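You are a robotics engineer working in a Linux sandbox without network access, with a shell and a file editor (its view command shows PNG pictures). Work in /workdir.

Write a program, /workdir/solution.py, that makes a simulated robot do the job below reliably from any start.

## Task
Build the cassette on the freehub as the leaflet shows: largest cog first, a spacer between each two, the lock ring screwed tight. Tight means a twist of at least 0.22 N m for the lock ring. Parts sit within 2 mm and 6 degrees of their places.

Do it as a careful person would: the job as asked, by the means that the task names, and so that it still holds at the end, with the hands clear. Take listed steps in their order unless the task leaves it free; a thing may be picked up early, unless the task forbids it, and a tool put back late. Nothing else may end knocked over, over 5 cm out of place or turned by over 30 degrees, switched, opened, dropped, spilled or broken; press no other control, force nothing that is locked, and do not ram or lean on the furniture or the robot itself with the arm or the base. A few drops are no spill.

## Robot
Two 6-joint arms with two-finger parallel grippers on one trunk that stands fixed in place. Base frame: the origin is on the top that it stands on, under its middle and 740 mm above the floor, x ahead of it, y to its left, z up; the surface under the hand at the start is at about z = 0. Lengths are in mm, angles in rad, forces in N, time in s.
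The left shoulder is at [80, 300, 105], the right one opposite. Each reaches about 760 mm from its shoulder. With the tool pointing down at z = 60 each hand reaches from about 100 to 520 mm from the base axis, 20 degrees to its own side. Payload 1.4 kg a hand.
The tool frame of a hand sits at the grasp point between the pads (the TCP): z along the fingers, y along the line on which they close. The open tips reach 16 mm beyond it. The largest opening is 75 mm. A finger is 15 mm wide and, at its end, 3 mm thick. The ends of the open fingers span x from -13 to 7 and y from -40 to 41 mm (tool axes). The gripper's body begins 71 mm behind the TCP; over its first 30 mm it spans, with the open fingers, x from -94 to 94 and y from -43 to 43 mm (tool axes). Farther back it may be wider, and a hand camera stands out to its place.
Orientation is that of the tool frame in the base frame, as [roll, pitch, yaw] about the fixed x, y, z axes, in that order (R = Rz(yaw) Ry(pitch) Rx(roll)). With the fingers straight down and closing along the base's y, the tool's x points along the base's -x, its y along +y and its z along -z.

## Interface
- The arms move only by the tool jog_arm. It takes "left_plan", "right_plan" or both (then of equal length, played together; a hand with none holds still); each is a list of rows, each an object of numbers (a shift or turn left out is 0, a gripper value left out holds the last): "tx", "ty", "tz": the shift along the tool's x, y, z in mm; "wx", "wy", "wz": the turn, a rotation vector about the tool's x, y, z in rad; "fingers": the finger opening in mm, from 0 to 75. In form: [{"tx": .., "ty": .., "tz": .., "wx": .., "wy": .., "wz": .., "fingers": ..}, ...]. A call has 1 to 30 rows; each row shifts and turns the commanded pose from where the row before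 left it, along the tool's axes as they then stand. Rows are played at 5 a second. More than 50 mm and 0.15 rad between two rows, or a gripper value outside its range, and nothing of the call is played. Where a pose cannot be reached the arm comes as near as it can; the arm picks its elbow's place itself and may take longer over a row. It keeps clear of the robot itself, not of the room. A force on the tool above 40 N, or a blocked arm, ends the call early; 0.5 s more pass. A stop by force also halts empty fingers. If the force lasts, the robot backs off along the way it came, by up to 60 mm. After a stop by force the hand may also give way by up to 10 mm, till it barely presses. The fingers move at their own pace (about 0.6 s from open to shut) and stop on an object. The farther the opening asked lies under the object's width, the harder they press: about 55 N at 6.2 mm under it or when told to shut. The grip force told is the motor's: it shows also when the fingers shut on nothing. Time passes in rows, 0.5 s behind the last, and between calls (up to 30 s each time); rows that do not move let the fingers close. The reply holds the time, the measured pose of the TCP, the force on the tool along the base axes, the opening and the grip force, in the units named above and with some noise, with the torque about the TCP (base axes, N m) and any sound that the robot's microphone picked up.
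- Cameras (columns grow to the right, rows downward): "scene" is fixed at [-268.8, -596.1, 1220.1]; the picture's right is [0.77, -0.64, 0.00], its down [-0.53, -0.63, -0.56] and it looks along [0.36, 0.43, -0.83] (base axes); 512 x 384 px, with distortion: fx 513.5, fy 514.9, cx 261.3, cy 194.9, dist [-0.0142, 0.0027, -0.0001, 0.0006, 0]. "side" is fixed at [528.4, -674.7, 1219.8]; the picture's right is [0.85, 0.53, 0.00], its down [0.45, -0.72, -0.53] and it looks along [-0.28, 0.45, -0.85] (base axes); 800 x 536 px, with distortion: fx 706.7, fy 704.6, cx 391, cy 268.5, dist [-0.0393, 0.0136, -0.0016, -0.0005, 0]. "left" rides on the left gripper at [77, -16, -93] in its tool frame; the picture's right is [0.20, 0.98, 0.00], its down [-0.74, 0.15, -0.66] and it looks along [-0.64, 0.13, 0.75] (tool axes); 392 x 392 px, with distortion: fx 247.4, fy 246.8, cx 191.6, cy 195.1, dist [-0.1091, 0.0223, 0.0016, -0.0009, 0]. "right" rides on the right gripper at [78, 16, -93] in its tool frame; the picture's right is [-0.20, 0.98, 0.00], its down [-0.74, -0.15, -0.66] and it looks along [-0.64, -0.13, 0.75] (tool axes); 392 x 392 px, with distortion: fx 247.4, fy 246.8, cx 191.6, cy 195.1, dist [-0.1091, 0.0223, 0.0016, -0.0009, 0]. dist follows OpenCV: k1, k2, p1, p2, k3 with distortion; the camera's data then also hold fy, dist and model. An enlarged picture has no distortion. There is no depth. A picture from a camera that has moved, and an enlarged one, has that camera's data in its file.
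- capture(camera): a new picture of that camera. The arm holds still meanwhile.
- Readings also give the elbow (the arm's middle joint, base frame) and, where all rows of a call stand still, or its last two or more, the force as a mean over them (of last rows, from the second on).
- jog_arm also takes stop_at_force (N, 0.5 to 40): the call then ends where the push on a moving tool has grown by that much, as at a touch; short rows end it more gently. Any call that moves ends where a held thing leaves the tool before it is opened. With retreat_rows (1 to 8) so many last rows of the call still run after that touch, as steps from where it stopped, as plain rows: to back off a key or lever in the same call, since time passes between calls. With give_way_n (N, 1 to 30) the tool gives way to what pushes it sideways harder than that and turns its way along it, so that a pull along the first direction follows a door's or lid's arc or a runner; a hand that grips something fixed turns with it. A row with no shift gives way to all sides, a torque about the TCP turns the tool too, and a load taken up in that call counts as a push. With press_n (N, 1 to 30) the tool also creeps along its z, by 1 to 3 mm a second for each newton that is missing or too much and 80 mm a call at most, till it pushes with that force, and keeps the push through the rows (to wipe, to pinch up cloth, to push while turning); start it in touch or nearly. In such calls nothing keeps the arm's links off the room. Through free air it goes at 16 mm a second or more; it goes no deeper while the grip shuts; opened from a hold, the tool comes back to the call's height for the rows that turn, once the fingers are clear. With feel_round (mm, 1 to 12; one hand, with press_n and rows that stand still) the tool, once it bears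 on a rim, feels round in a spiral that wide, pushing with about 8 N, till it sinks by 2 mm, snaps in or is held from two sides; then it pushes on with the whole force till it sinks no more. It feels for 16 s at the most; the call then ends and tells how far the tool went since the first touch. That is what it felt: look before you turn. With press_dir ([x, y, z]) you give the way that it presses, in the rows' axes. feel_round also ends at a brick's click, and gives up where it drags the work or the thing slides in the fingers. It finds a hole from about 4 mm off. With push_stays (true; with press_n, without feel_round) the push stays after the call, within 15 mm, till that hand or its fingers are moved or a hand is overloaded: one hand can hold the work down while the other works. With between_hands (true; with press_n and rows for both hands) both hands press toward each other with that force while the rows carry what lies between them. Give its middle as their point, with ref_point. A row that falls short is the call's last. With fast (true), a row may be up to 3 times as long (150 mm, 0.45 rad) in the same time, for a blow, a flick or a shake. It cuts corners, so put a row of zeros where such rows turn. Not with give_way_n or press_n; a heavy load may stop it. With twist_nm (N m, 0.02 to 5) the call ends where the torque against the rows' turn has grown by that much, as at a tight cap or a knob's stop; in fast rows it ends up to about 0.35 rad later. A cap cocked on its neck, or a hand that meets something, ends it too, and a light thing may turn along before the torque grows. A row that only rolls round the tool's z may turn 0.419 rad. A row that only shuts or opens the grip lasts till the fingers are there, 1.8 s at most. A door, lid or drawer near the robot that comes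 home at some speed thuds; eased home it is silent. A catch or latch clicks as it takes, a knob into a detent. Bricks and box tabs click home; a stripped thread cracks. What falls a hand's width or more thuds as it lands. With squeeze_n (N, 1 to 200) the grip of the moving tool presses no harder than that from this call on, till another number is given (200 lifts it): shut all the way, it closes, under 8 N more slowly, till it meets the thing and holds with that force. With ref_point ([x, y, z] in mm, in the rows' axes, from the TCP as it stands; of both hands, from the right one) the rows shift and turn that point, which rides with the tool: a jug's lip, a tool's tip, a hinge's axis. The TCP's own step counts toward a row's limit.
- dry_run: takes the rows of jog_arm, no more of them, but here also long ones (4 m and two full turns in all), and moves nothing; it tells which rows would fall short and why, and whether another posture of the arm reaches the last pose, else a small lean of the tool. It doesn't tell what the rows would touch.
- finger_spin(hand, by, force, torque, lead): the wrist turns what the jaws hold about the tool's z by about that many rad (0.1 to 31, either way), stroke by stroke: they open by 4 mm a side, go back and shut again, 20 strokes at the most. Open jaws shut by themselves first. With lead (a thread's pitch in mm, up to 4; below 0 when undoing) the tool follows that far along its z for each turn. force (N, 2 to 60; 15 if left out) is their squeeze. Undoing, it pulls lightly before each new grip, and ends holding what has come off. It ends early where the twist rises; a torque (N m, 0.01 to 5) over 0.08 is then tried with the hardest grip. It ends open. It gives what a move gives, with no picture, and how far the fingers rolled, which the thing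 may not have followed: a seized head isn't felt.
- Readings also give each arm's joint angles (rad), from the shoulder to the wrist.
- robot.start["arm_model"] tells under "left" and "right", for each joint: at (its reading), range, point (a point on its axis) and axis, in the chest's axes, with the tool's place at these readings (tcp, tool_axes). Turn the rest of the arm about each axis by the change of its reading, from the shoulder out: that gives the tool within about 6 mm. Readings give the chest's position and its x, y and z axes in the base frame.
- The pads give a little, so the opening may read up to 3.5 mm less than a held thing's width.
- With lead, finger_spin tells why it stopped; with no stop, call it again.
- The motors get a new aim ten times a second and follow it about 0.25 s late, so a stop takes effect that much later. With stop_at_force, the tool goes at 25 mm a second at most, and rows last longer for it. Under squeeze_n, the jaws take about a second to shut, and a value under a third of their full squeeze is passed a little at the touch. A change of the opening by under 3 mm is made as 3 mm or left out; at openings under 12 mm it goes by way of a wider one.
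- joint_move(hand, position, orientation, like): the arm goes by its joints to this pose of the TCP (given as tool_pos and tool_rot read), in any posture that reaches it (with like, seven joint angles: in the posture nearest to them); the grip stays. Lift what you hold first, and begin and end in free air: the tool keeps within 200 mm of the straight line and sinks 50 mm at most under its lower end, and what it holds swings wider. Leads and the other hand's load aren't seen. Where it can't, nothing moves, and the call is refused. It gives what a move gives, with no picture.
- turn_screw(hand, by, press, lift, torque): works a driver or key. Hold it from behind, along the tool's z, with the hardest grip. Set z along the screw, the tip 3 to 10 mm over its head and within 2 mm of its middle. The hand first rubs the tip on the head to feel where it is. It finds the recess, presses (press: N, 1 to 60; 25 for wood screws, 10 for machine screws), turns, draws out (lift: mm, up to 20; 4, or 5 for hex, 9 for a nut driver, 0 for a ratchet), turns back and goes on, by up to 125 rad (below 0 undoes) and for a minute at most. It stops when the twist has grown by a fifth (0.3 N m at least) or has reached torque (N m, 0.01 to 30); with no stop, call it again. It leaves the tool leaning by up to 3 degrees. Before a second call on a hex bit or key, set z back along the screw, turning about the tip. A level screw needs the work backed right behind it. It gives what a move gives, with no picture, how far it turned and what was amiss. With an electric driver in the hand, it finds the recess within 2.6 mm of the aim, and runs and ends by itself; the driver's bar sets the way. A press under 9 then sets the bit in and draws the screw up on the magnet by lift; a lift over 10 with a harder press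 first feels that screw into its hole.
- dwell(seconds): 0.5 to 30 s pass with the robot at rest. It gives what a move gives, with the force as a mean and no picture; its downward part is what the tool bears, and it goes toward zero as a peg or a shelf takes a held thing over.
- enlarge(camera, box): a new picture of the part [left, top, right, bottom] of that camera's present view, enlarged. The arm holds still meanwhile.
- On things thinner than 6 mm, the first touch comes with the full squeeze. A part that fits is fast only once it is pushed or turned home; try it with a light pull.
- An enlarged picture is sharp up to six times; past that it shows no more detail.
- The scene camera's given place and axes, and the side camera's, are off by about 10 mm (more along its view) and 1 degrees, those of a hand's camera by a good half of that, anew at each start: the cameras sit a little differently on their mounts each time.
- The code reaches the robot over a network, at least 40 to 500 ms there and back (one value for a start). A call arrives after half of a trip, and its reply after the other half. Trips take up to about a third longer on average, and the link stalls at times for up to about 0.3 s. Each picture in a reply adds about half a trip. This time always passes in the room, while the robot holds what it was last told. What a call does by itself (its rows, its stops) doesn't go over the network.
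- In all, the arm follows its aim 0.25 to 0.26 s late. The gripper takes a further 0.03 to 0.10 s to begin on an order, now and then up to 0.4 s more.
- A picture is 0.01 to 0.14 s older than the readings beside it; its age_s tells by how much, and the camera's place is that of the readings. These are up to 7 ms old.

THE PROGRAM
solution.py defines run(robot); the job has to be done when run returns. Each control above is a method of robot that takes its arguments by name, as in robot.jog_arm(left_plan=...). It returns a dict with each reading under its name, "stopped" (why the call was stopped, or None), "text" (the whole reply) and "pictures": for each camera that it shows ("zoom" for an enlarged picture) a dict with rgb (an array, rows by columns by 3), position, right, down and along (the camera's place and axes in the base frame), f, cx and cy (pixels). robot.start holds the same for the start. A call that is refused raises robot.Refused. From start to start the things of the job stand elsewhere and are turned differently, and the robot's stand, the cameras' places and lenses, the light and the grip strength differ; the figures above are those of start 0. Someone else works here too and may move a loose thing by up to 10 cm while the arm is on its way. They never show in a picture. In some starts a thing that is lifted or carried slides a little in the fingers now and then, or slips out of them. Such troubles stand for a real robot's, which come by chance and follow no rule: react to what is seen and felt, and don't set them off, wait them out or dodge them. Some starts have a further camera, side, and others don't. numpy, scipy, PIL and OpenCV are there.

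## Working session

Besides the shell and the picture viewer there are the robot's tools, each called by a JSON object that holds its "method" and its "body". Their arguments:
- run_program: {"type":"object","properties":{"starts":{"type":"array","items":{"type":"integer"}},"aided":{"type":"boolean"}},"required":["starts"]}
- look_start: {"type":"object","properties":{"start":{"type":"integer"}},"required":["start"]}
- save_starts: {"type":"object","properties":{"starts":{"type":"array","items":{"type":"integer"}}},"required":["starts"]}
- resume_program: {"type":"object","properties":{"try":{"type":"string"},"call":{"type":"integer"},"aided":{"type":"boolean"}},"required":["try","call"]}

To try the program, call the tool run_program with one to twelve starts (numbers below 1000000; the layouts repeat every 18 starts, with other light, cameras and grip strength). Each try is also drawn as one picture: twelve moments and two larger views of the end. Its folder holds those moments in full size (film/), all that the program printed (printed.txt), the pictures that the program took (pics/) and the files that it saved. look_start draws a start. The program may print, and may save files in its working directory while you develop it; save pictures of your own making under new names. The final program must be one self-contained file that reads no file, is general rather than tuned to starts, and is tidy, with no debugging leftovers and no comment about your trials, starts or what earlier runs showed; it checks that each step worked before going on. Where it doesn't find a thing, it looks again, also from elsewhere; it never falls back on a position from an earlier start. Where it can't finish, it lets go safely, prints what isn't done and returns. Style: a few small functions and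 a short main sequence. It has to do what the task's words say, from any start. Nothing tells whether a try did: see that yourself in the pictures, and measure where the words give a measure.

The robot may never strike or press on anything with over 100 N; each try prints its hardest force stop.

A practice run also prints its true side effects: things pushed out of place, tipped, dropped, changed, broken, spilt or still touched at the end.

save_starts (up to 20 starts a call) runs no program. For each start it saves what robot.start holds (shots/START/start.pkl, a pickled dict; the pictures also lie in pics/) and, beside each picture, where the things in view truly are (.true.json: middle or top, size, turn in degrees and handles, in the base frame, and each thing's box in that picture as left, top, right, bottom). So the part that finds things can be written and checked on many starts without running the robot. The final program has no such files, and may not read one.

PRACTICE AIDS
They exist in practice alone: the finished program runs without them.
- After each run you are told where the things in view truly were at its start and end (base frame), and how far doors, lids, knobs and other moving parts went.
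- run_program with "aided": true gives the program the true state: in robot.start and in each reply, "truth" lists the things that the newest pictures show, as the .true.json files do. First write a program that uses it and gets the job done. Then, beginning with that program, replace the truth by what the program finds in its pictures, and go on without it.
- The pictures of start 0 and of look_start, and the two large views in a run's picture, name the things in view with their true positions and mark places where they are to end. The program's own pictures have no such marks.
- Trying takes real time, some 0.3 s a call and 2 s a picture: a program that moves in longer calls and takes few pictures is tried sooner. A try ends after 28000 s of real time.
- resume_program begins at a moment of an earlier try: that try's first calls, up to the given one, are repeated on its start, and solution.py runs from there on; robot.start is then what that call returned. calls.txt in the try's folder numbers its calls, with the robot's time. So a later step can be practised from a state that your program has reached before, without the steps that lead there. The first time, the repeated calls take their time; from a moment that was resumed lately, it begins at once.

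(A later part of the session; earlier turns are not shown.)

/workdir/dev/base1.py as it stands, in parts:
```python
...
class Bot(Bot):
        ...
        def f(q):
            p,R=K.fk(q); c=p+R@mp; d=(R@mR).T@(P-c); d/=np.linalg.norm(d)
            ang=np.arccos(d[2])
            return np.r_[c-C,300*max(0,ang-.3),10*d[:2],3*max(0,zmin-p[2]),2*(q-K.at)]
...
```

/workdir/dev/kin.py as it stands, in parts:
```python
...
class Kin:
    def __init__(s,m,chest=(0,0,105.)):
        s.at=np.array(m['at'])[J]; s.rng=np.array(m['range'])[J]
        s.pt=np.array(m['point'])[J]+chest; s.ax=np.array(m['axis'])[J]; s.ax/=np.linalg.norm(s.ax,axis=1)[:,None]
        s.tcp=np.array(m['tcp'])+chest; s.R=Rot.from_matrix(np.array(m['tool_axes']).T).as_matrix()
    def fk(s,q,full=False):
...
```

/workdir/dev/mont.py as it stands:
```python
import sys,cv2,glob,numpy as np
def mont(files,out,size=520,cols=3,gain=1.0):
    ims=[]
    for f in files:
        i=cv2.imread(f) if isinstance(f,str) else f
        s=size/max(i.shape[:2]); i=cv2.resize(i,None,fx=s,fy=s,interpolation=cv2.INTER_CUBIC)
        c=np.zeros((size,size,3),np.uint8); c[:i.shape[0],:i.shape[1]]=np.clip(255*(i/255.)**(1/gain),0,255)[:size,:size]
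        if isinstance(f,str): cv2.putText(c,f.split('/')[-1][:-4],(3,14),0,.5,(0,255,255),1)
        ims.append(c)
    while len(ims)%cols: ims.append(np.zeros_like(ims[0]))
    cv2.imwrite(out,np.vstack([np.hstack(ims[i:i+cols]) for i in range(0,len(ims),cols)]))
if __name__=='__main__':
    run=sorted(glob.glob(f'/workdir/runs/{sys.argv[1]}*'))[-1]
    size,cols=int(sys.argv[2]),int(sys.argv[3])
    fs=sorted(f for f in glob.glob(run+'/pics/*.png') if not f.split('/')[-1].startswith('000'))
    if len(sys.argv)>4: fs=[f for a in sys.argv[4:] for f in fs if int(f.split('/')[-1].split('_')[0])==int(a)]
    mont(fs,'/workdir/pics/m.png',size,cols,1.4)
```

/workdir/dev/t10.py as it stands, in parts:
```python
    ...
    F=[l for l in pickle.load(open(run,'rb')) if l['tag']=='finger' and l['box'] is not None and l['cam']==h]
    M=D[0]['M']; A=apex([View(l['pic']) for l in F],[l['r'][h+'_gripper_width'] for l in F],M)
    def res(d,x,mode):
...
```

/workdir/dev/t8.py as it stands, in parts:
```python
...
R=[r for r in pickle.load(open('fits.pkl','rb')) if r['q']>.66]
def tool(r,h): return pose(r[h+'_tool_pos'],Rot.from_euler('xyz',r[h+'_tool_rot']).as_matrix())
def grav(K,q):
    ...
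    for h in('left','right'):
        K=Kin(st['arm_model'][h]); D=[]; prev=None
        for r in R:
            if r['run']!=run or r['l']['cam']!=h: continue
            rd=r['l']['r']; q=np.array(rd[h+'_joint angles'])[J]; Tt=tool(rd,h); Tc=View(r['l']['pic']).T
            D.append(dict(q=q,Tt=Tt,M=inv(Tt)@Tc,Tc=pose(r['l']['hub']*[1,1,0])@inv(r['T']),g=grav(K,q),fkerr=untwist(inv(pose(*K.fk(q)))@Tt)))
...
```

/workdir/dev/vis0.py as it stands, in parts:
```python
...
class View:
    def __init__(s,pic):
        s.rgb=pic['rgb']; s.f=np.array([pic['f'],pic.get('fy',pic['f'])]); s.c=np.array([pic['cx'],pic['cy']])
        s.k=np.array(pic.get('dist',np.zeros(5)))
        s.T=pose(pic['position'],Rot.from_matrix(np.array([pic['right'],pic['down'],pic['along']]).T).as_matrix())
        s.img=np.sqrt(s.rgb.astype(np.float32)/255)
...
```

View /workdir/pics/m.png

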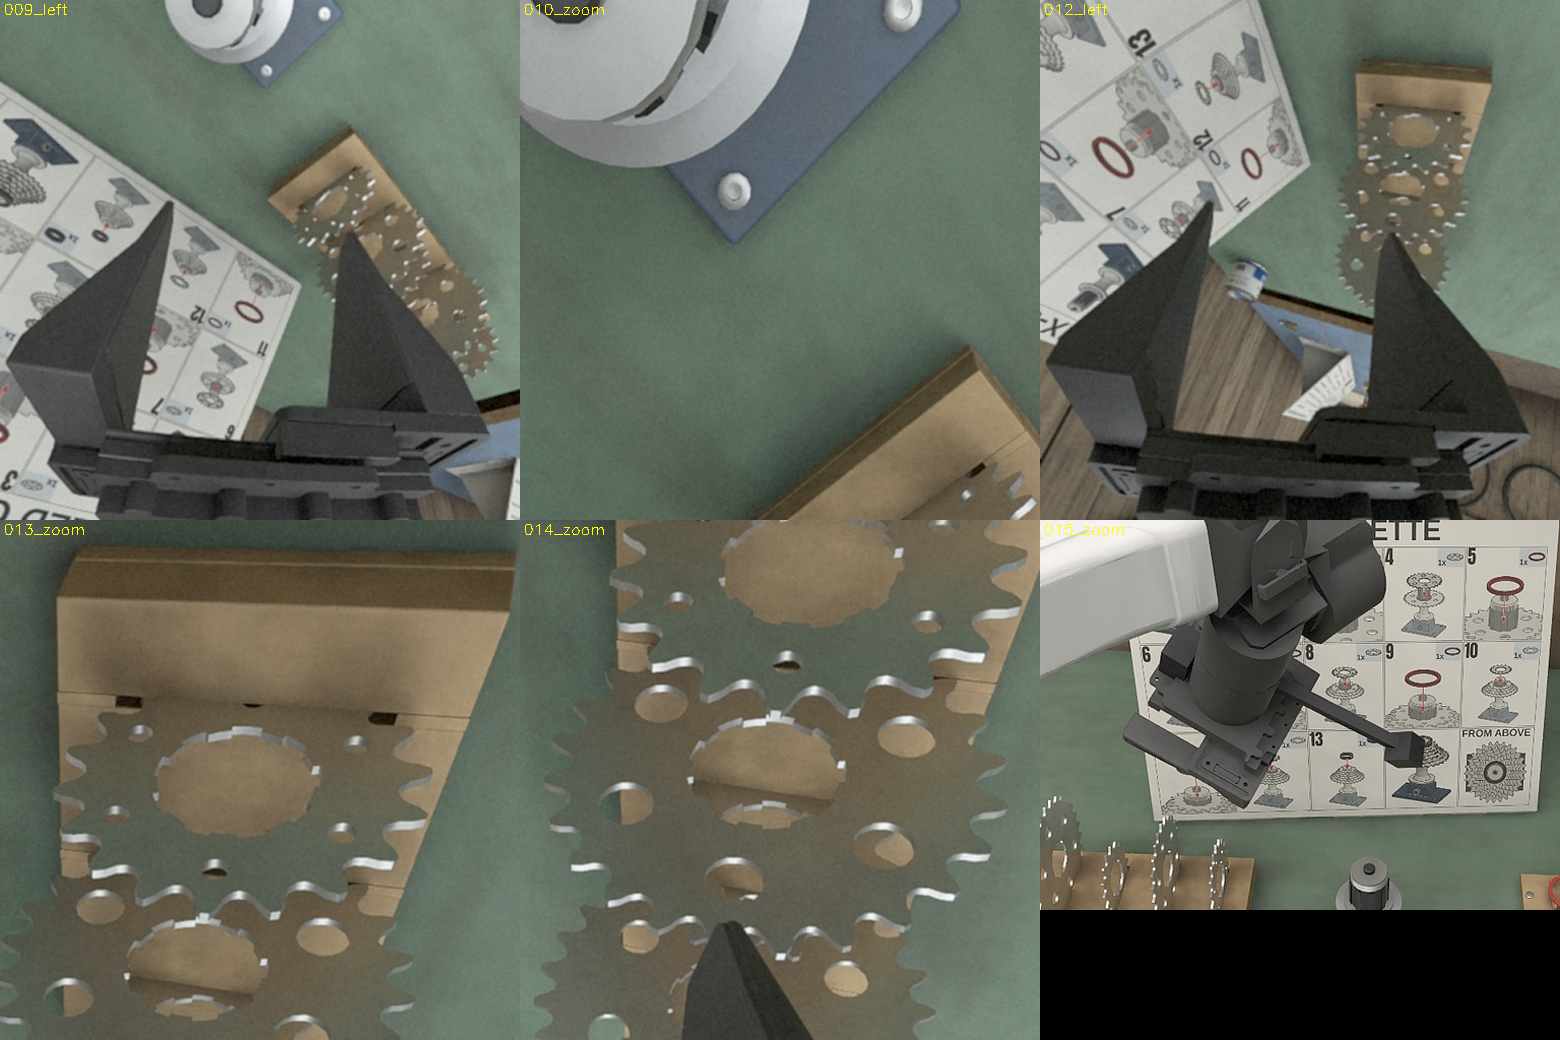

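View /workdir/pics/a.png

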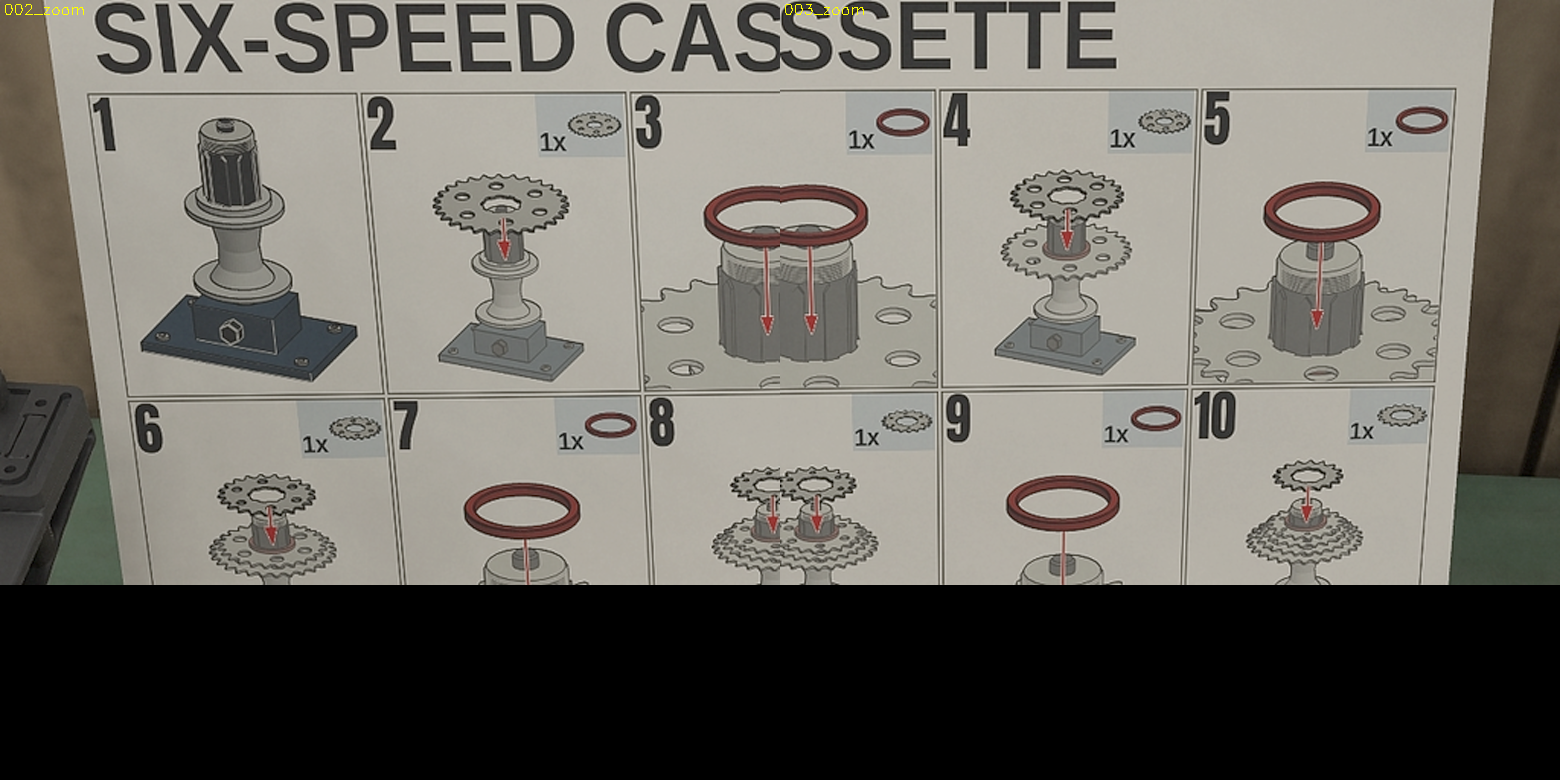

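```bash
mkdir -p /workdir/src; cd /workdir/src
cat > a_geom.py <<'E'
"""Builds the cassette on the freehub.

All places are kept in the hub's frame: origin on the bench under its axle, z up, lengths in mm.
"""
import cv2
import numpy as np
from numpy.linalg import inv, norm
from scipy.optimize import least_squares
from scipy.spatial.transform import Rotation

X, Y, Z = np.eye(3)
DEG = np.pi / 180


class Trouble(Exception):
    """A step did not work."""


# ---------------------------------------------------------------- geometry

def vec(*parts):
    """Stacks numbers or arrays along a new last axis."""
    return np.stack(np.broadcast_arrays(*parts), -1).astype(float)


def unit(v):
    return v / (norm(v, axis=-1, keepdims=True) + 1e-12)


def grid(*axes):
    """All combinations of the given values, as one flat array for each axis."""
    return [a.ravel() for a in np.meshgrid(*axes, indexing='ij')]


def pose(place=(0, 0, 0), axes=np.eye(3)):
    T = np.zeros(np.broadcast_shapes(np.shape(place)[:-1], np.shape(axes)[:-2]) + (4, 4))
    T[..., :3, :3], T[..., :3, 3], T[..., 3, 3] = axes, place, 1
    return T


def turn(axis, angle=1.0):
    v = np.asarray(axis, float) * np.asarray(angle)[..., None]
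    return pose(axes=Rotation.from_rotvec(v.reshape(-1, 3)).as_matrix().reshape(v.shape + (3,)))


def twist(x):
    return pose(x[..., :3]) @ turn(x[..., 3:])


def untwist(T):
    w = Rotation.from_matrix(T[..., :3, :3].reshape(-1, 3, 3)).as_rotvec()
    return np.concatenate([T[..., :3, 3], w.reshape(T.shape[:-2] + (3,))], -1)


def frame(place, z, y):
    z = unit(np.asarray(z, float))
    x = unit(np.cross(y, z))
    return pose(place, np.stack(np.broadcast_arrays(x, np.cross(z, x), z), -1))


def apply(T, points):
    points = np.asarray(points, float)
    moved = np.atleast_2d(points) @ np.swapaxes(T[..., :3, :3], -1, -2) + T[..., None, :3, 3]
    return moved[..., 0, :] if points.ndim == 1 else moved


def at(T):
    return T[..., :3, 3]


def polar(radius, angle, z=0):
    return vec(radius * np.cos(angle), radius * np.sin(angle), z)


def around(count):
    return np.arange(count) * 2 * np.pi / count


def wrap(angle, period=2 * np.pi):
    return (angle + period / 2) % period - period / 2


E
cat > b_view.py <<'E'
# ---------------------------------------------------------------- pictures

class View:
    """A picture with its lens and the camera's pose."""

    def __init__(self, picture):
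        self.rgb = picture['rgb']
        self.f = np.array([picture['f'], picture.get('fy', picture['f'])])
        self.centre = np.array([picture['cx'], picture['cy']])
        self.dist = picture.get('dist', np.zeros(5))
        self.pose = frame(picture['position'], picture['along'], picture['down'])
        self.size = np.array(self.rgb.shape[1::-1])

    def pixels(self, points):
        p = apply(inv(self.pose), points)
        x, y = (p[..., i] / np.maximum(p[..., 2], 1e-3) for i in (0, 1))
        r2 = np.minimum(x * x + y * y, 3)
        k1, k2, p1, p2, _ = self.dist
        gain = 1 + k1 * r2 + k2 * r2 * r2
        return self.centre + self.f * vec(x * gain + 2 * p1 * x * y + p2 * (r2 + 2 * x * x),
                                          y * gain + 2 * p2 * x * y + p1 * (r2 + 2 * y * y))

    def rays(self, pixels):
        flat = (np.reshape(pixels, (-1, 1, 2)) - self.centre) / self.f
        flat = cv2.undistortPoints(flat, np.eye(3), np.array(self.dist, float))[:, 0]
        return unit(vec(*flat.T, 1)) @ self.pose[:3, :3].T

    def on_level(self, pixels, z):
        rays, eye = self.rays(pixels), at(self.pose)
        return eye + rays * (z - eye[2]) / np.minimum(rays[:, 2:], -1e-3)

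    def holds(self, pixels, border=2):
        return ((pixels > border) & (pixels < self.size - 1 - border)).all(-1)

    def tones(self, blur=0.8):
        return cv2.GaussianBlur(np.sqrt(self.rgb.astype(np.float32) / 255), (0, 0), blur)


def sample(image, pixels):
    flat = pixels.reshape(-1, 2).astype(np.float32)
    padded = np.pad(flat, ((0, -len(flat) % 4096), (0, 0))).reshape(-1, 4096, 2)
    values = cv2.remap(image, padded, None, cv2.INTER_LINEAR, borderMode=cv2.BORDER_REPLICATE)
    return values.reshape((-1,) + image.shape[2:])[:len(flat)].reshape(pixels.shape[:-1] + image.shape[2:])


def step(x, width):
    return 0.5 + 0.5 * np.tanh(x / width / 2)


def circle(radius, z, count, middle=(0, 0, 0)):
    """An edge: pairs of a point on it and a point just further along it."""
    a = around(count)
    return np.stack([polar(radius, a, z), polar(radius, a + 0.01, z)], 1) + middle


def line(start, end, count):
    points = np.linspace(start, end, count)
    return np.stack([points, points + 0.2 * unit(points[1] - points[0])], 1)


def hidden(points, eye, cylinders):
    """Which points lie behind one of the cylinders (radius, foot, top) round the z axis."""
    way = eye - points
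    rise = np.where(abs(way[:, 2]) < 1e-6, 1e-6, way[:, 2])
    nearest = -(points[:, :2] * way[:, :2]).sum(1) / ((way[:, :2] ** 2).sum(1) + 1e-9)
    covered = np.zeros(len(points), bool)
    for radius, foot, top in cylinders:
        a, b = (foot + 0.03 - points[:, 2]) / rise, (top - 0.03 - points[:, 2]) / rise
        low, high = np.maximum(np.minimum(a, b), 0), np.minimum(np.maximum(a, b), 1)
        closest = points[:, :2] + np.clip(nearest, low, high)[:, None] * way[:, :2]
        covered |= (low < high) & (norm(closest, axis=1) < radius - 0.05)
    return covered


def find_edges(view, pairs, reach):
    """For each edge point, the nearest clear edge in the picture: its pixel, normal and weight."""
    here = view.pixels(pairs[:, 0])
    along = unit(view.pixels(pairs[:, 1]) - here)
    normal = vec(-along[:, 1], along[:, 0])
    offsets = np.arange(-reach - 1, reach + 1.01, 0.5)
    across = here[:, None] + offsets[:, None] * normal[:, None]
    profile = sample(view.tones(), across + np.array([-1, 0, 1])[:, None, None, None] * along[:, None]).mean(0)
    slope = norm(profile[:, 2:] - profile[:, :-2], axis=2)
    before, mid, after, offsets = slope[:, :-2], slope[:, 1:-1], slope[:, 2:], offsets[2:-2]
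    score = np.minimum(mid, 0.06) * (mid >= before) * (mid >= after) * np.exp(-1.1 * (offsets / reach) ** 2)
    best = np.arange(len(here)), score.argmax(1)
    shift = 0.25 * (before - after)[best] / np.minimum((before - 2 * mid + after)[best], -1e-9)
    weight = np.clip((mid[best] - 0.008) / 0.03, 0, 1) * (score[best] > 0) * view.holds(here)
    return here + (offsets[best[1]] + np.clip(shift, -0.5, 0.5))[:, None] * normal, normal, weight


def fit(view, edges, T, slack, reaches):
    """Moves a shape until its edges lie on the picture's; gives its pose and the share that match.

    edges(pose, eye) gives the shape's visible edges in its own frame; slack is how far it is
    expected to shift along and turn about its own axes.
    """
    x, share, slack = np.zeros(6), 0, np.array(slack, float)
    nudges = np.vstack([np.zeros(6), np.diag([0.01] * 3 + [1e-4] * 3)])
    for reach in reaches:
        pairs = edges(T @ twist(x), apply(inv(T @ twist(x)), at(view.pose)))
        if len(pairs) < 10:
            return T, 0
        found, normal, weight = find_edges(view, apply(T @ twist(x), pairs), reach)
        for _ in range(5):
            miss = ((view.pixels(apply(T @ twist(x + nudges), pairs[:, 0])) - found) * normal).sum(-1)
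            slope = (miss[1:] - miss[0]) / nudges[1:].sum(1)[:, None]
            trust = weight ** 2 / (1 + (5 * miss[0] / reach) ** 2) / reach
            x = x - np.linalg.solve((slope * trust) @ slope.T + np.diag(slack ** -2),
                                    (slope * trust) @ miss[0] + x / slack ** 2)
        share = np.mean((abs(miss[0]) < 0.8) & (weight > 0.3))
    return T @ twist(x), share


E
cat > c_hub.py <<'E'
# ---------------------------------------------------------------- the hub

HUB_MIDDLE = pose([0, 0, 70])
SEAT, TIP = 90.0, 131.8
HUB_BODY = [(4.7, 131, 135.7), (15, 120, 131.5), (16, 123.4, 128), (17, 89, 119), (22, 86, 89),
            (29.05, 84.95, 87.4), (29, 38.55, 41.25), (13, 38, 83), (24, 6, 30)]


def hub_edges(_, eye):
    eye = apply(HUB_MIDDLE, eye)
    tops = np.vstack([circle(4.7, 135.7, 24), circle(15.02, 131.5, 48), circle(29.05, 87.4, 60), circle(29, 41.25, 60)])
    parts = [tops[unit(tops[:, 0, :2]) @ unit(eye[:2]) < 0.2],
             circle(4.7, TIP, 24), circle(16, 123.4, 48), circle(29.05, 84.95, 60), circle(29, 38.55, 60)]
    for s in (1, -1):
        parts += [circle(3.75, 7.1, 12, (26.2 * s, y, 0)) for y in (45.13, -45.13)]
        z = 6.25 * (s * eye[:2] < (34.55, 53.7))
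        parts += [line((34.55 * s, -50, z[0]), (34.55 * s, 50, z[0]), 24),
                  line((-31, 53.7 * s, z[1]), (31, 53.7 * s, z[1]), 16)]
    pairs = np.vstack(parts)
    return pairs[~hidden(pairs[:, 0], eye, HUB_BODY)] - at(HUB_MIDDLE)


def hues(view):
    """Brightness, blueness and redness of each pixel against the green bench (as logarithms)."""
    logs = np.log(cv2.GaussianBlur(view.rgb.astype(np.float32), (0, 0), 0.8) + 4)
    green = (logs[..., 1] - logs[..., 0] > 0.1) & (logs[..., 1] > logs[..., 2])
    logs -= np.median(logs[green], 0) if green.sum() > 200 else logs.mean() + np.float32([-0.2, 0.15, -0.05])
    return logs.mean(2), logs[..., 2] - logs[..., 1], logs[..., 0] - logs[..., 1]


def spot_hub(view, window):
    """Searches for the blue plate, bright flange and tip and dark body; gives a score and the hub's middle."""
    bright, blue, red = hues(view)
    plate = step(blue - 0.28, 0.04) * step(0.25 - red, 0.04)
    steel = step(bright - 0.05, 0.08) * step(blue - 0.05, 0.04) * step(red - 0.1, 0.04)
    dark = step(-0.45 - bright, 0.08) * (1 - plate)
    eye = at(view.pose)
    patches = [(plate, vec(*grid(np.linspace(-30, 30, 6), np.linspace(-50, 50, 9)), 6.5)),
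               (steel, polar(10, around(12), TIP)), (dark, polar(2, around(4), 136)), (steel, polar(25, around(20), 88)),
               (dark, polar(17.2, *grid(around(12), [97, 105, 113])))]
    patches = [(image, points[~hidden(points, eye, HUB_BODY)]) for image, points in patches]
    sight = at(HUB_MIDDLE) - eye
    strides = np.arange(-window, window, 2 / norm(sight))
    shifts = vec(*grid(strides, strides)) * view.f
    best = (-1, None)
    for roll, scale in zip(*grid([-0.08, 0, 0.08], [0.93, 1, 1.07])):
        T = pose(eye + sight * scale) @ turn(unit(sight), roll) @ inv(HUB_MIDDLE)
        score = sum(sample(image, view.pixels(apply(T, points)) + shifts[:, None]).mean(1)
                    for image, points in patches if len(points))
        if score.max() > best[0]:
            ray = view.rays(view.pixels(at(HUB_MIDDLE)) + shifts[score.argmax()])[0]
            best = score.max(), pose(eye) @ turn(np.cross(unit(sight), ray)) @ pose(-eye) @ T @ HUB_MIDDLE
    return best


E
cat > ../dev/lib.py <<'E'
import glob,pickle,json,sys,os
for _f in sorted(glob.glob('/workdir/src/[a-y]_*.py')): exec(compile(open(_f).read(),_f,'exec'),globals())
np.set_printoptions(precision=2,suppress=True,linewidth=200)
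sys.path.insert(0,'/workdir/dev')
from mont import mont
def true_hub(s):
    d=json.load(open(f'/workdir/shots/{s%18}/pics/000_scene.true.json'))
    c=[t for t in d['things'] if t['name'].startswith('eighteen')][0]['centre']; return np.array([round(c[0]-50,-1),round(c[1]-145,-1),0])
def draw(v,*sets,k=2,gain=1.):
    im=cv2.resize(v.rgb[:,:,::-1],None,fx=k,fy=k,interpolation=cv2.INTER_CUBIC); im=(255*(im/255.)**(1/gain)).astype(np.uint8)
    for P,c in zip(sets,[(0,0,255),(0,255,0),(255,0,255),(0,255,255),(255,255,0),(255,0,0)]*5):
        for u in v.pixels(np.reshape(P,(-1,3))): cv2.circle(im,tuple(np.clip(np.round((u+.5)*k-.5),-99,9999).astype(int).tolist()),1,c,-1)
    return im
E
cd ../dev; cat > u1.py <<'E'
from lib import *
import time
for s in range(18):
    st=pickle.load(open(f'../shots/{s}/start.pkl','rb')); v=View(st['pictures']['scene']); g=np.array([280,0,0.]); v.pose=pose(-g)@v.pose
    t=time.time(); sc,T=spot_hub(v,.16); p=v.on_level(v.pixels(at(T)),70)[0]+g
    print(s,round(sc,2),p-true_hub(s),round(time.time()-t,1))
R=pickle.load(open('fits.pkl','rb'))
out=[]
for r in R[::3]:
    v=View(r['l']['pic']); v.pose=pose(-r['l']['hub']*[1,1,0])@v.pose
    t=time.time(); sc,T=spot_hub(v,.25); t1=time.time(); T,q=fit(v,hub_edges,T,[30]*3+[.2]*3,(10,8,5,3,2,2))
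    E=untwist(inv(r['T']@HUB_MIDDLE)@inv(v.pose)@T); out.append([sc,q,r['q'],norm(E[:3]),norm(E[3:])/DEG,t1-t,time.time()-t1])
out=np.array(out); print(np.median(out,0)); print(out[(out[:,1]<.6)|(out[:,3]>.7)])
E
python3 u1.py
```

```text
0 2.95 [ 20.24 -18.73  70.  ] 1.1
1 2.21 [248.6  128.11  70.  ] 1.4
2 3.47 [ -5.98 -15.02  70.  ] 0.4
3 3.25 [-16.08   5.63  70.  ] 0.9
4 2.25 [ 1.97  4.59 70.  ] 0.8
5 3.34 [-12.67   3.92  70.  ] 0.6
6 2.23 [ -0.63 -38.51  70.  ] 1.4
7 2.66 [-20.62   6.13  70.  ] 0.8
8 1.88 [ 52.   253.13  70.  ] 0.4
9 3.01 [15.33 -6.6  70.  ] 0.5
10 2.32 [22.69 13.49 70.  ] 0.5
11 2.14 [11.69 18.74 70.  ] 0.8
12 2.69 [-14.87  40.45  70.  ] 0.4
13 2.72 [ -1.25 -20.75  70.  ] 0.4
14 2.23 [  -9.02 -625.93   70.  ] 1.0
15 3.27 [11.43 44.95 70.  ] 0.2
16 3.2 [-28.74  24.16  70.  ] 1.0
17 3.2 [  6.5  -40.38  70.  ] 0.8
[3.6  0.85 0.82 0.05 0.03 0.07 0.03]
[[ 3.72  0.64  0.9   2.48  1.61  0.06  0.03]
 [ 3.94  0.58  0.6   0.43  2.05  0.09  0.03]
 [ 3.48  0.65  0.57  5.99  6.21  0.06  0.03]
 [ 3.46  0.4   0.7   3.49  1.34  0.08  0.06]
 [ 3.72  0.59  0.56  0.05  0.09  0.1   0.06]
 [ 2.56  0.9   0.3  19.59  3.17  0.07  0.03]
 [ 3.91  0.8   0.7   1.7   0.29  0.07  0.03]
 [ 3.6   0.87  0.7   5.53  2.18  0.07  0.03]
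 [ 3.79  0.62  0.41  5.5   2.88  0.05  0.03]
 [ 3.7   0.62  0.78  4.28  0.23  0.09  0.03]]
```

```bash
cd /workdir; cat dev/e6.py dev/t9.py; head -c 3500 runs/009_start15/printed.txt; ls runs/009_start15
```

```text
def run(robot):
    b=Bot(robot); b.quiet=True; h='right'; K=b.K[h]
    b.goq(h,np.array([0,-.15,1.5,1.2,1.57,0]))
    R=frame([0.17,.98,0],[0,0,1]); q0,e=K.ik(np.array([300,-120,150.]),R,[.3,.2,2.4,-1.2,.5,1.5]); print(q0,e)
    b.goq(h,q0+[0,-.3,0,0,0,0]); b.goq(h,q0,still=2)
    out=[]
    def step(d,**kw):
        b.goq(h,q0+d,**kw); q,_=K.ik(*b.pose(h),b.q(h)[J]); out.append(np.r_[d*np.ones(6),q-q0,b.r[h+'_contact_force'],b.r['clock']])
    for d in list(range(0,40,3))+list(range(40,-40,-3))+list(range(-40,1,3)): step(d*1e-3)
    for k in range(3): step(0.)
    for d in (30,-30,60,0,10,20,0,-10): step(d*1e-3); step(d*1e-3)
    np.save('fr.npy',out)
import numpy as np,glob,cv2
fs=sorted(glob.glob('../runs/*/fr.npy'))[-2:]
im=np.full((6*130,1400,3),255,np.uint8)
for k,f in enumerate(fs):
    a=np.load(f)
    for j in range(6):
        y0=65+130*j; x=(k*700+10+np.arange(len(a))*9)
        for g in(-10,0,10): cv2.line(im,(k*700,y0+g*1),(k*700+690,y0+g*1),(220,220,220))
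        for v,c in((a[:,j],(0,0,255)),(a[:,6+j],(255,0,0))):
            P=np.c_[x,y0-v*1e3].astype(np.int32); cv2.polylines(im,[P],False,c)
    print(f); print(((a[[10,11,12,13,30,31,32,33,34,35,36,37],6:12]-a[[10,11,12,13,30,31,32,33,34,35,36,37],:6])*1e3).round(1).T)
cv2.imwrite('../pics/m.png',im)
[ 0.03  0.12  2.72 -1.28  0.21  1.57] 0.0018291586945029914
calls.txt
film
film.png
fr.npy
pics
printed.txt
solution.py
```

```bash
cd /workdir/dev; python3 t9.py >/dev/null && echo ok
```

```text
ok
```

View /workdir/pics/m.png

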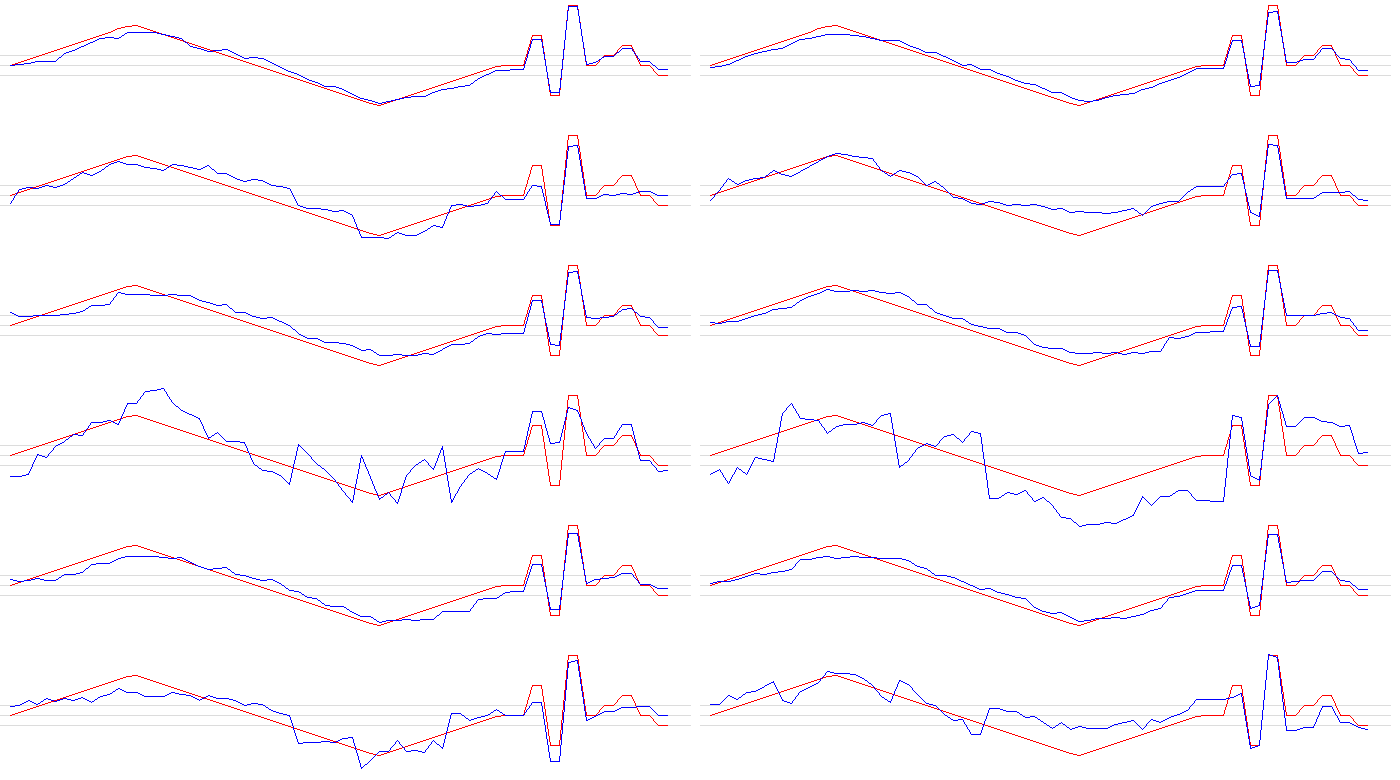

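```bash
cd /workdir/src
cat > d_arm.py <<'E'
# ---------------------------------------------------------------- the arms

JOINTS = [0, 1, 3, 4, 5, 6]
PARKED = np.array([0, -0.15, 1.5, 1.2, 1.57, 0])
FINGERTIP = np.array([5.5, 0, 16])
FINGER_BALLS = np.array([(-2, 3, -4, 9), (-5, 8, -28, 13), (-28, 8, -30, 13),
                         (-8, 12, -60, 16), (-45, 12, -62, 16), (-80, 12, -66, 14)], float)
HAND_BALLS = np.array([(-20, 22, -86, 22), (-20, -22, -86, 22), (-68, 22, -86, 24), (-68, -22, -86, 24),
                       (-44, 0, -125, 36), (-44, 0, -166, 42), (15, 0, -112, 16), (50, 8, -108, 14),
                       (83, 16, -101, 20)], float)
# What may be off in an arm: its foot's pose, joint zeros, joint give under gravity, the camera's mount.
ERROR_SPREAD = np.r_[40, 40, 8, [0.02] * 3, 1e-4, 0.02, 0.03, 0.07, 0.04, 0.05, 1e-4, [0.03] * 4, 1e-4,
                     [7] * 3, [0.01] * 3]


class Arm:
    """One arm: where it truly is, how it reaches a pose, and what its camera sees."""

    def __init__(self, cell, side):
        self.cell, self.side = cell, side
        start, model = cell.reading, cell.reading['arm_model'][side]
        chest = pose(start['chest position'], np.transpose(start['chest axes']))
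        self.zero, self.limits = np.array(model['at'])[JOINTS], np.array(model['range'])[JOINTS].T
        self.points = apply(chest, np.array(model['point'])[JOINTS])
        self.axes = unit(np.array(model['axis'])[JOINTS] @ chest[:3, :3].T)
        self.spins = np.zeros((6, 4, 4))
        self.spins[:, :3, :3] = np.cross(np.eye(3), self.axes[:, None])
        self.spins[:, :3, 3] = np.cross(self.points, self.axes)
        self.tool = chest @ frame(model['tcp'], model['tool_axes'][2], model['tool_axes'][1])
        self.mount = inv(self.read_pose()) @ View(start['pictures'][side]).pose
        self.sent, self.aim = self.read_pose(), self.read_joints()
        self.errors, self.guess = np.zeros(24), np.zeros(24)
        self.sightings, self.tips = [], []
        self.load = np.zeros((0, 4))

    def read(self, name):
        return self.cell.reading[f'{self.side}_{name}']

    def read_pose(self):
        return pose(self.read('tool_pos'), Rotation.from_euler('xyz', self.read('tool_rot')).as_matrix())

    def read_joints(self):
        return np.array(self.read('joint angles'))[JOINTS]

    def chain(self, q, foot=np.eye(4)):
        """The tool's pose and each joint's point and axis."""
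        angle = (q - self.zero)[..., None, None]
        moves = np.eye(4) + np.sin(angle) * self.spins + (1 - np.cos(angle)) * (self.spins @ self.spins)
        links = [foot @ moves[..., 0, :, :]]
        for i in range(1, 6):
            links.append(links[-1] @ moves[..., i, :, :])
        links = np.stack(links, -3)
        points = (links[..., :3, :3] @ self.points[..., None])[..., 0] + at(links)
        return links[..., 5, :, :] @ self.tool, points, (links[..., :3, :3] @ self.axes[..., None])[..., 0]

    def true_chain(self, q, errors=None):
        errors = self.errors if errors is None else errors
        tool, points, axes = self.chain(q)
        weight = np.cross(apply(tool, [-40, 0, -110])[..., None, :] - points, -Z / 1000)
        foot = pose(self.points[0]) @ twist(errors[..., :6]) @ pose(-self.points[0])
        return self.chain(q + errors[..., 6:12] + errors[..., 12:18] * (weight * axes).sum(-1), foot)

    def true_pose(self, q, read_pose, errors=None):
        return self.true_chain(q, errors)[0] @ inv(self.chain(q)[0]) @ read_pose

    def pose(self):
        return self.true_pose(self.read_joints(), self.read_pose())

    def camera(self, errors=None):
        """The camera's pose in the tool's frame."""
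        return twist((self.errors if errors is None else errors)[..., 18:]) @ self.mount

    def reach(self, goals, q=None, rounds=22):
        """Joint angles for true tool poses, and by how much each falls short."""
        q = np.broadcast_to(self.zero if q is None else q, goals.shape[:-2] + (6,))
        for _ in range(rounds):
            tool, points, axes = self.true_chain(q)
            miss = np.concatenate([at(goals) - at(tool), 200 * untwist(goals @ inv(tool))[..., 3:]], -1)
            slope = np.concatenate([np.cross(axes, at(tool)[..., None, :] - points), 200 * axes], -1)
            change = np.linalg.solve(slope @ np.swapaxes(slope, -1, -2) + 20 * np.eye(6), slope @ miss[..., None])
            q = np.clip(q + change[..., 0] / np.maximum(1, 2 * abs(change).max(-2)), *self.limits)
        return q, norm(miss, axis=-1)

    def leeway(self, q):
        """The angle left to the nearest joint stop, or to the wrist's straight posture."""
        return (np.minimum(q - self.limits[0], self.limits[1] - q) - [0, 0, 0, 0, 0.15, 0]).min(-1)

    def balls(self, q, opening=None):
        """Centres and radii of balls that cover the arm and its load; the first two are the fingertips."""
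        opening = self.read('gripper_width') if opening is None else opening
        fingers = (FINGER_BALLS + [0, opening / 2, 0, 0])[:, None] * [[1, 1, 1, 1], [1, -1, 1, 1]]
        hand = HAND_BALLS * [1, 1 if self.side == 'right' else -1, 1, 1]
        carried = np.vstack([fingers.reshape(-1, 4), hand, self.load])
        tool, points, _ = self.true_chain(q)
        mix = np.vstack([np.linspace(*np.eye(6)[[2, 3]], 5), np.eye(6)[4], np.eye(6)[1:3].mean(0)])
        return np.concatenate([apply(tool, carried[:, :3]), mix @ points], -2), np.r_[carried[:, 3], [38] * len(mix)]

    def clearance(self, q, opening=None, skip=0, alone=False):
        """The gap to the nearest obstacle; skip leaves out so many balls from the fingertips on."""
        centres, radii = self.balls(q, opening)
        gaps = self.cell.distance(centres)
        if not alone:
            other = self.cell.other(self)
            theirs, sizes = other.balls(other.read_joints())
            gaps = np.minimum(gaps, (norm(centres[..., None, :] - theirs, axis=-1) - sizes).min(-1))
        return (gaps - radii)[..., skip:].min(-1)

    def rate(self, goals, **how):
        """Joint angles for each pose, and a cost that grows near joint stops and obstacles."""
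        q, short = self.reach(goals)
        cost = 1e3 * (short > 1) + np.exp((0.12 - self.leeway(q)) / 0.05)
        return q, cost + np.exp(np.minimum((18 - self.clearance(q, **how)) / 6, 20))

    # -- moving

    def play(self, path, fingers=None, rest=0, **options):
        """Sends the arm through these joint aims, one row each."""
        rows = []
        for q in path:
            goal = self.chain(q)[0]
            parts = int(max(abs(untwist(inv(self.sent) @ goal)).reshape(2, 3) @ [1, 1, 1] / [48, 0.145])) + 1
            for between in np.linspace(self.aim, q, parts + 1)[1:] if parts > 1 else [q]:
                tool = self.chain(between)[0]
                rows.append(dict(zip(('tx', 'ty', 'tz', 'wx', 'wy', 'wz'), untwist(inv(self.sent) @ tool).tolist())))
                self.sent = tool
            self.aim = q
        rows += [{'tx': 0.0} for _ in range(rest)]
        if fingers is not None:
            rows[0]['fingers'] = float(fingers)
        for first in range(0, len(rows), 30):
            if self.cell.call('jog_arm', **{f'{self.side}_plan': rows[first:first + 30]}, **options)['stopped']:
                self.sent, self.aim = self.read_pose(), self.read_joints()
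                return False
        return True

    def grip(self, opening, **options):
        self.play([], opening, rest=2, **options)
        return self.read('gripper_width')

    def travel(self, q, fingers=None):
        """Goes to a posture, by way of another one where the direct way is not free."""
        here = self.read_joints()
        opening = max(self.read('gripper_width'), fingers or 0)
        spread = np.random.default_rng(0).normal(size=(150, 6)) * [0.4, 0.3, 0.4, 0.4, 0.4, 0.5]
        vias = np.vstack([(here + q) / 2 + spread * np.linspace(0, 1, 150)[:, None], PARKED + spread[:50]])
        vias = np.clip(vias, self.limits[0] + 0.05, self.limits[1] - 0.05)
        ways = np.concatenate([np.linspace(here, vias, 10, axis=1), np.linspace(vias, q, 10, axis=1)[:, 1:]], 1)
        gaps = self.clearance(ways, opening)
        wanted = np.minimum(35, np.minimum(gaps[0, 0] + 3 * np.arange(19), gaps[0, -1] + 3 * np.arange(19)[::-1]))
        lengths = norm(vias - here, axis=1) + norm(q - vias, axis=1)
        best = np.argmin(lengths + 0.1 * (wanted - gaps).max(1) + 20 * np.maximum(0.05 - self.leeway(vias), 0))
        if gaps[best].min() < min(5, gaps[0, 0] - 3, gaps[0, -1] - 3):
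            raise Trouble(f'no free way for the {self.side} arm')
        path = [np.linspace(a, b, int(abs(b - a).max() / 0.08) + 2)[1:] for a, b in ((here, vias[best]), (vias[best], q))]
        if not self.play(np.vstack(path), fingers, rest=1):
            raise Trouble(f'the {self.side} arm was stopped on its way')

    def glide(self, goal, stride=10, **options):
        """Moves the tool straight to a true pose, keeping the present lead of the aim over the joints."""
        here = self.pose()
        change = untwist(inv(here) @ goal)
        count = int(max(norm(change[:3]) / stride, norm(change[3:]) / 0.06)) + 1
        q, _ = self.reach(here @ twist(np.linspace(np.zeros(6), change, count + 1)), self.read_joints(), 8)
        return self.play(np.clip(self.aim + q[1:] - q[0], self.limits[0] + 0.01, self.limits[1] - 0.01), **options)

    def settle(self, goal, within=1.0, point=(0, 0, 0), tries=8):
        """Works off sag and friction till a point of the tool is where the goal has it."""
        for _ in range(tries):
            here = self.pose()
            miss = norm(apply(goal, point) - apply(here, point))
            if miss < within and norm(untwist(inv(here) @ goal)[3:]) < DEG * max(within, 1):
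                break
            self.glide(goal)
        return miss

    # -- looking

    def look(self, target=None, width=None):
        """A picture from the hand's camera, enlarged to span that width at the target."""
        eye = self.pose() @ self.camera()
        view = self.cell.picture(self.side, eye, target, width)
        view.pose = eye @ inv(self.read_pose() @ self.mount) @ view.pose
        return view

    def viewpoints(self, target, bearings, elevations, distances, **how):
        """Postures that show the target above the fingers: joint angles, cost and the ways to the camera."""
        bearing, elevation, distance, roll, off = grid(bearings, elevations, distances, around(12), [-0.25, -0.42])
        way = polar(np.cos(elevation), bearing, np.sin(elevation))
        eyes = frame(target + way * distance[:, None], -way, polar(1, bearing + 1)) @ turn(Z, roll) @ turn(X, off)
        return *self.rate(eyes @ inv(self.camera()), **how), way

    def calibrate(self):
        """Fits the arm's errors to where it has seen the hub and its own fingertips."""
        q, read_poses, hubs = (np.array(column) for column in zip(*self.sightings))

        def misses(scaled):
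            errors = (self.guess + scaled * ERROR_SPREAD)[..., None, :]
            seen = inv(HUB_MIDDLE) @ self.true_pose(q, read_poses, errors) @ self.camera(errors) @ hubs
            parts = [(untwist(seen) / np.repeat([0.5, 0.2 * DEG], 3)).reshape(scaled.shape[:-1] + (-1,))]
            for tip, ray in self.tips:
                parts.append(np.cross(apply(inv(self.camera(errors[..., 0, :])), tip), ray) / 0.5)
            parts = np.concatenate(parts, -1)
            return np.concatenate([parts / (1 + (parts / 2) ** 2) ** 0.25, scaled], -1)

        def slopes(scaled):
            return (misses(scaled + 1e-4 * np.eye(24)) - misses(scaled)).T / 1e-4

        found = least_squares(misses, (self.errors - self.guess) / ERROR_SPREAD, slopes, max_nfev=40)
        self.errors = self.guess + found.x * ERROR_SPREAD
        return abs(found.fun[:6 * len(q)]).reshape(-1, 6).max(1)


class Cell:
    """The robot and what is known of its surroundings."""

    def __init__(self, robot):
        self.robot, self.reading = robot, robot.start
        self.lenses = {name: View(picture) for name, picture in robot.start['pictures'].items()}
        self.left, self.right = Arm(self, 'left'), Arm(self, 'right')
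        self.arms = self.left, self.right
        self.ground, self.cogs, self.stack = 125, {}, SEAT

    def other(self, arm):
        return self.left if arm is self.right else self.right

    def call(self, control, **arguments):
        self.reading = getattr(self.robot, control)(**arguments)
        return self.reading

    def picture(self, camera, eye=None, target=None, width=None):
        if target is None:
            return View(self.robot.capture(camera=camera)['pictures'][camera])
        lens = self.lenses[camera]
        lens.pose = eye
        half = np.clip(width / 2 * lens.f[0] / norm(target - at(eye)), lens.size[0] / 12, lens.size.min() / 2 - 1)
        middle = np.clip(lens.pixels(target), half, lens.size - half)
        box = np.r_[middle - half, middle + half].round().astype(int).tolist()
        return View(self.robot.enlarge(camera=camera, box=box)['pictures']['zoom'])

    def origin(self):
        """Where the robot stands."""
        return np.mean([at(arm.true_chain(arm.zero)[0]) - at(arm.tool) for arm in self.arms], 0)

    def distance(self, points):
        """How far points are from the bench's things, the hub, the robot's mast and the leaflet behind the hub."""
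        x, _, z = np.moveaxis(points, -1, 0)
        radial = norm(points[..., :2], axis=-1)
        gaps = [z - self.ground, norm(points[..., :2] - self.origin()[:2], axis=-1) - 45,
                0.95 * (112 + 0.3 * z - x) + np.maximum(z - 265, 0)]
        for radius, top in [(17, 136), (30, SEAT)] + [(59, 93), (42, self.stack)] * (self.stack > SEAT):
            gaps.append(np.hypot(np.maximum(radial - radius, 0), np.maximum(z - top, 0)))
        for teeth, T in self.cogs.items():
            local = apply(inv(T), points.reshape(-1, 3)).reshape(points.shape)
            gaps.append(np.hypot(np.maximum(norm(local[..., :2], axis=-1) - cog_radius(teeth), 0), local[..., 2]))
        return np.min(gaps, 0)


E
cat > e_cal.py <<'E'
# ---------------------------------------------------------------- finding the hub, learning the arms

def find_fingertips(arm):
    """Tells the fingertips from the background by moving them; keeps the camera's rays to them."""
    shots = []
    for opening in (75, 50, 25):
        width = arm.grip(opening)
        view = arm.look(apply(arm.pose(), FINGERTIP), 125)
        view.pose = inv(arm.pose()) @ view.pose
        tones = view.tones(1)
        shots.append((width, view, tones / np.median(tones[:60], (0, 1)) * 0.6))
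    for width, view, tones in shots:
        moved = np.min([norm(tones - other, axis=2) for _, _, other in shots if other is not tones], 0) > 0.045
        moved = cv2.morphologyEx(moved.astype(np.uint8), cv2.MORPH_OPEN, np.ones((3, 3), np.uint8))
        _, labels, stats, _ = cv2.connectedComponentsWithStats(moved)
        pixels = np.argwhere((moved > 0) & (stats[labels, 4] > 100))[:, ::-1]
        for side in (1, -1):
            tip = FINGERTIP + side * (width / 2 + 1) * Y
            outward = unit(view.pixels(tip + Z) - view.pixels(tip))
            near = pixels[(abs(pixels - view.pixels(tip)) < (min(70, 1.5 * width), 70)).all(1)]
            if len(near):
                end = near[near @ outward > (near @ outward).max() - 3].mean(0)
                end += outward * ((near - end) @ outward).max()
                arm.tips.append((tip, view.rays(end)[0] @ arm.camera()[:3, :3]))


def find_hub(cell):
    """Looks for the hub from the fixed cameras and puts the frame's origin there."""
    found = []
    for camera in {'scene', 'side'} & set(cell.lenses):
        view = cell.picture(camera)
        view.pose = pose(cell.origin()) @ view.pose
        score, middle = spot_hub(view, 0.16)
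        found.append((score, view.on_level(view.pixels(at(middle)), 70)[0]))
    shift = max(found, key=lambda entry: entry[0])[1][:2]
    for arm in cell.arms:
        arm.errors[:2] -= shift
        arm.guess[:2] -= shift


def sight_hub(arm):
    """Measures the hub from where the arm stands, and learns the arm's errors from it."""
    if len(arm.sightings) < 2:
        view = arm.look(at(HUB_MIDDLE), 330)
        score, middle = spot_hub(view, 0.35)
        if score < 2.5:
            return False
    else:
        middle = HUB_MIDDLE
    view = arm.look(at(middle), 190)
    tries = [fit(view, hub_edges, T, [30] * 3 + [0.2] * 3, reaches)
             for T in (middle, spot_hub(view, 0.1)[1]) for reaches in ((10, 8, 5, 3, 2, 2), (6, 4, 3, 2, 2))]
    middle, share = max(tries, key=lambda entry: entry[1])
    note('hub', view, T=middle, share=share)
    if share < 0.55:
        return False
    arm.sightings.append((arm.read_joints(), arm.read_pose(), inv(arm.pose() @ arm.camera()) @ middle))
    arm.misfit = arm.calibrate()
    return True


def learn_arm(arm, count=7):
    """Looks at the hub from postures as unlike as can be."""
    q, cost, way = arm.viewpoints(at(HUB_MIDDLE), around(12), np.array([20, 40, 60, 80]) * DEG, [190, 260], opening=25)
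    free = (cost < 1) & (arm.clearance(q, 25) > 35)
    q, way = q[free], way[free]
    traits, seen = np.c_[q * [1, 1, 1, 1, 1, 0.6], way], []
    for _ in range(count + 6):
        if arm.sightings:
            choice = np.argmax(norm(traits[:, None] - traits[seen], axis=2).min(1))
        else:
            order = np.argsort(-np.minimum(arm.clearance(q), 90) + 100 * abs(way[:, 2] - 0.7))
            choice = order[min(3 * len(seen), len(order) - 1)]
        seen.append(choice)
        goal = arm.planned[choice] if False else None
        arm.travel(q[choice])
        if sight_hub(arm) and len(arm.sightings) >= count:
            return arm.travel(PARKED)
    raise Trouble(f'the {arm.side} camera does not make out the hub')


E
echo
```

```text
(no output)
```

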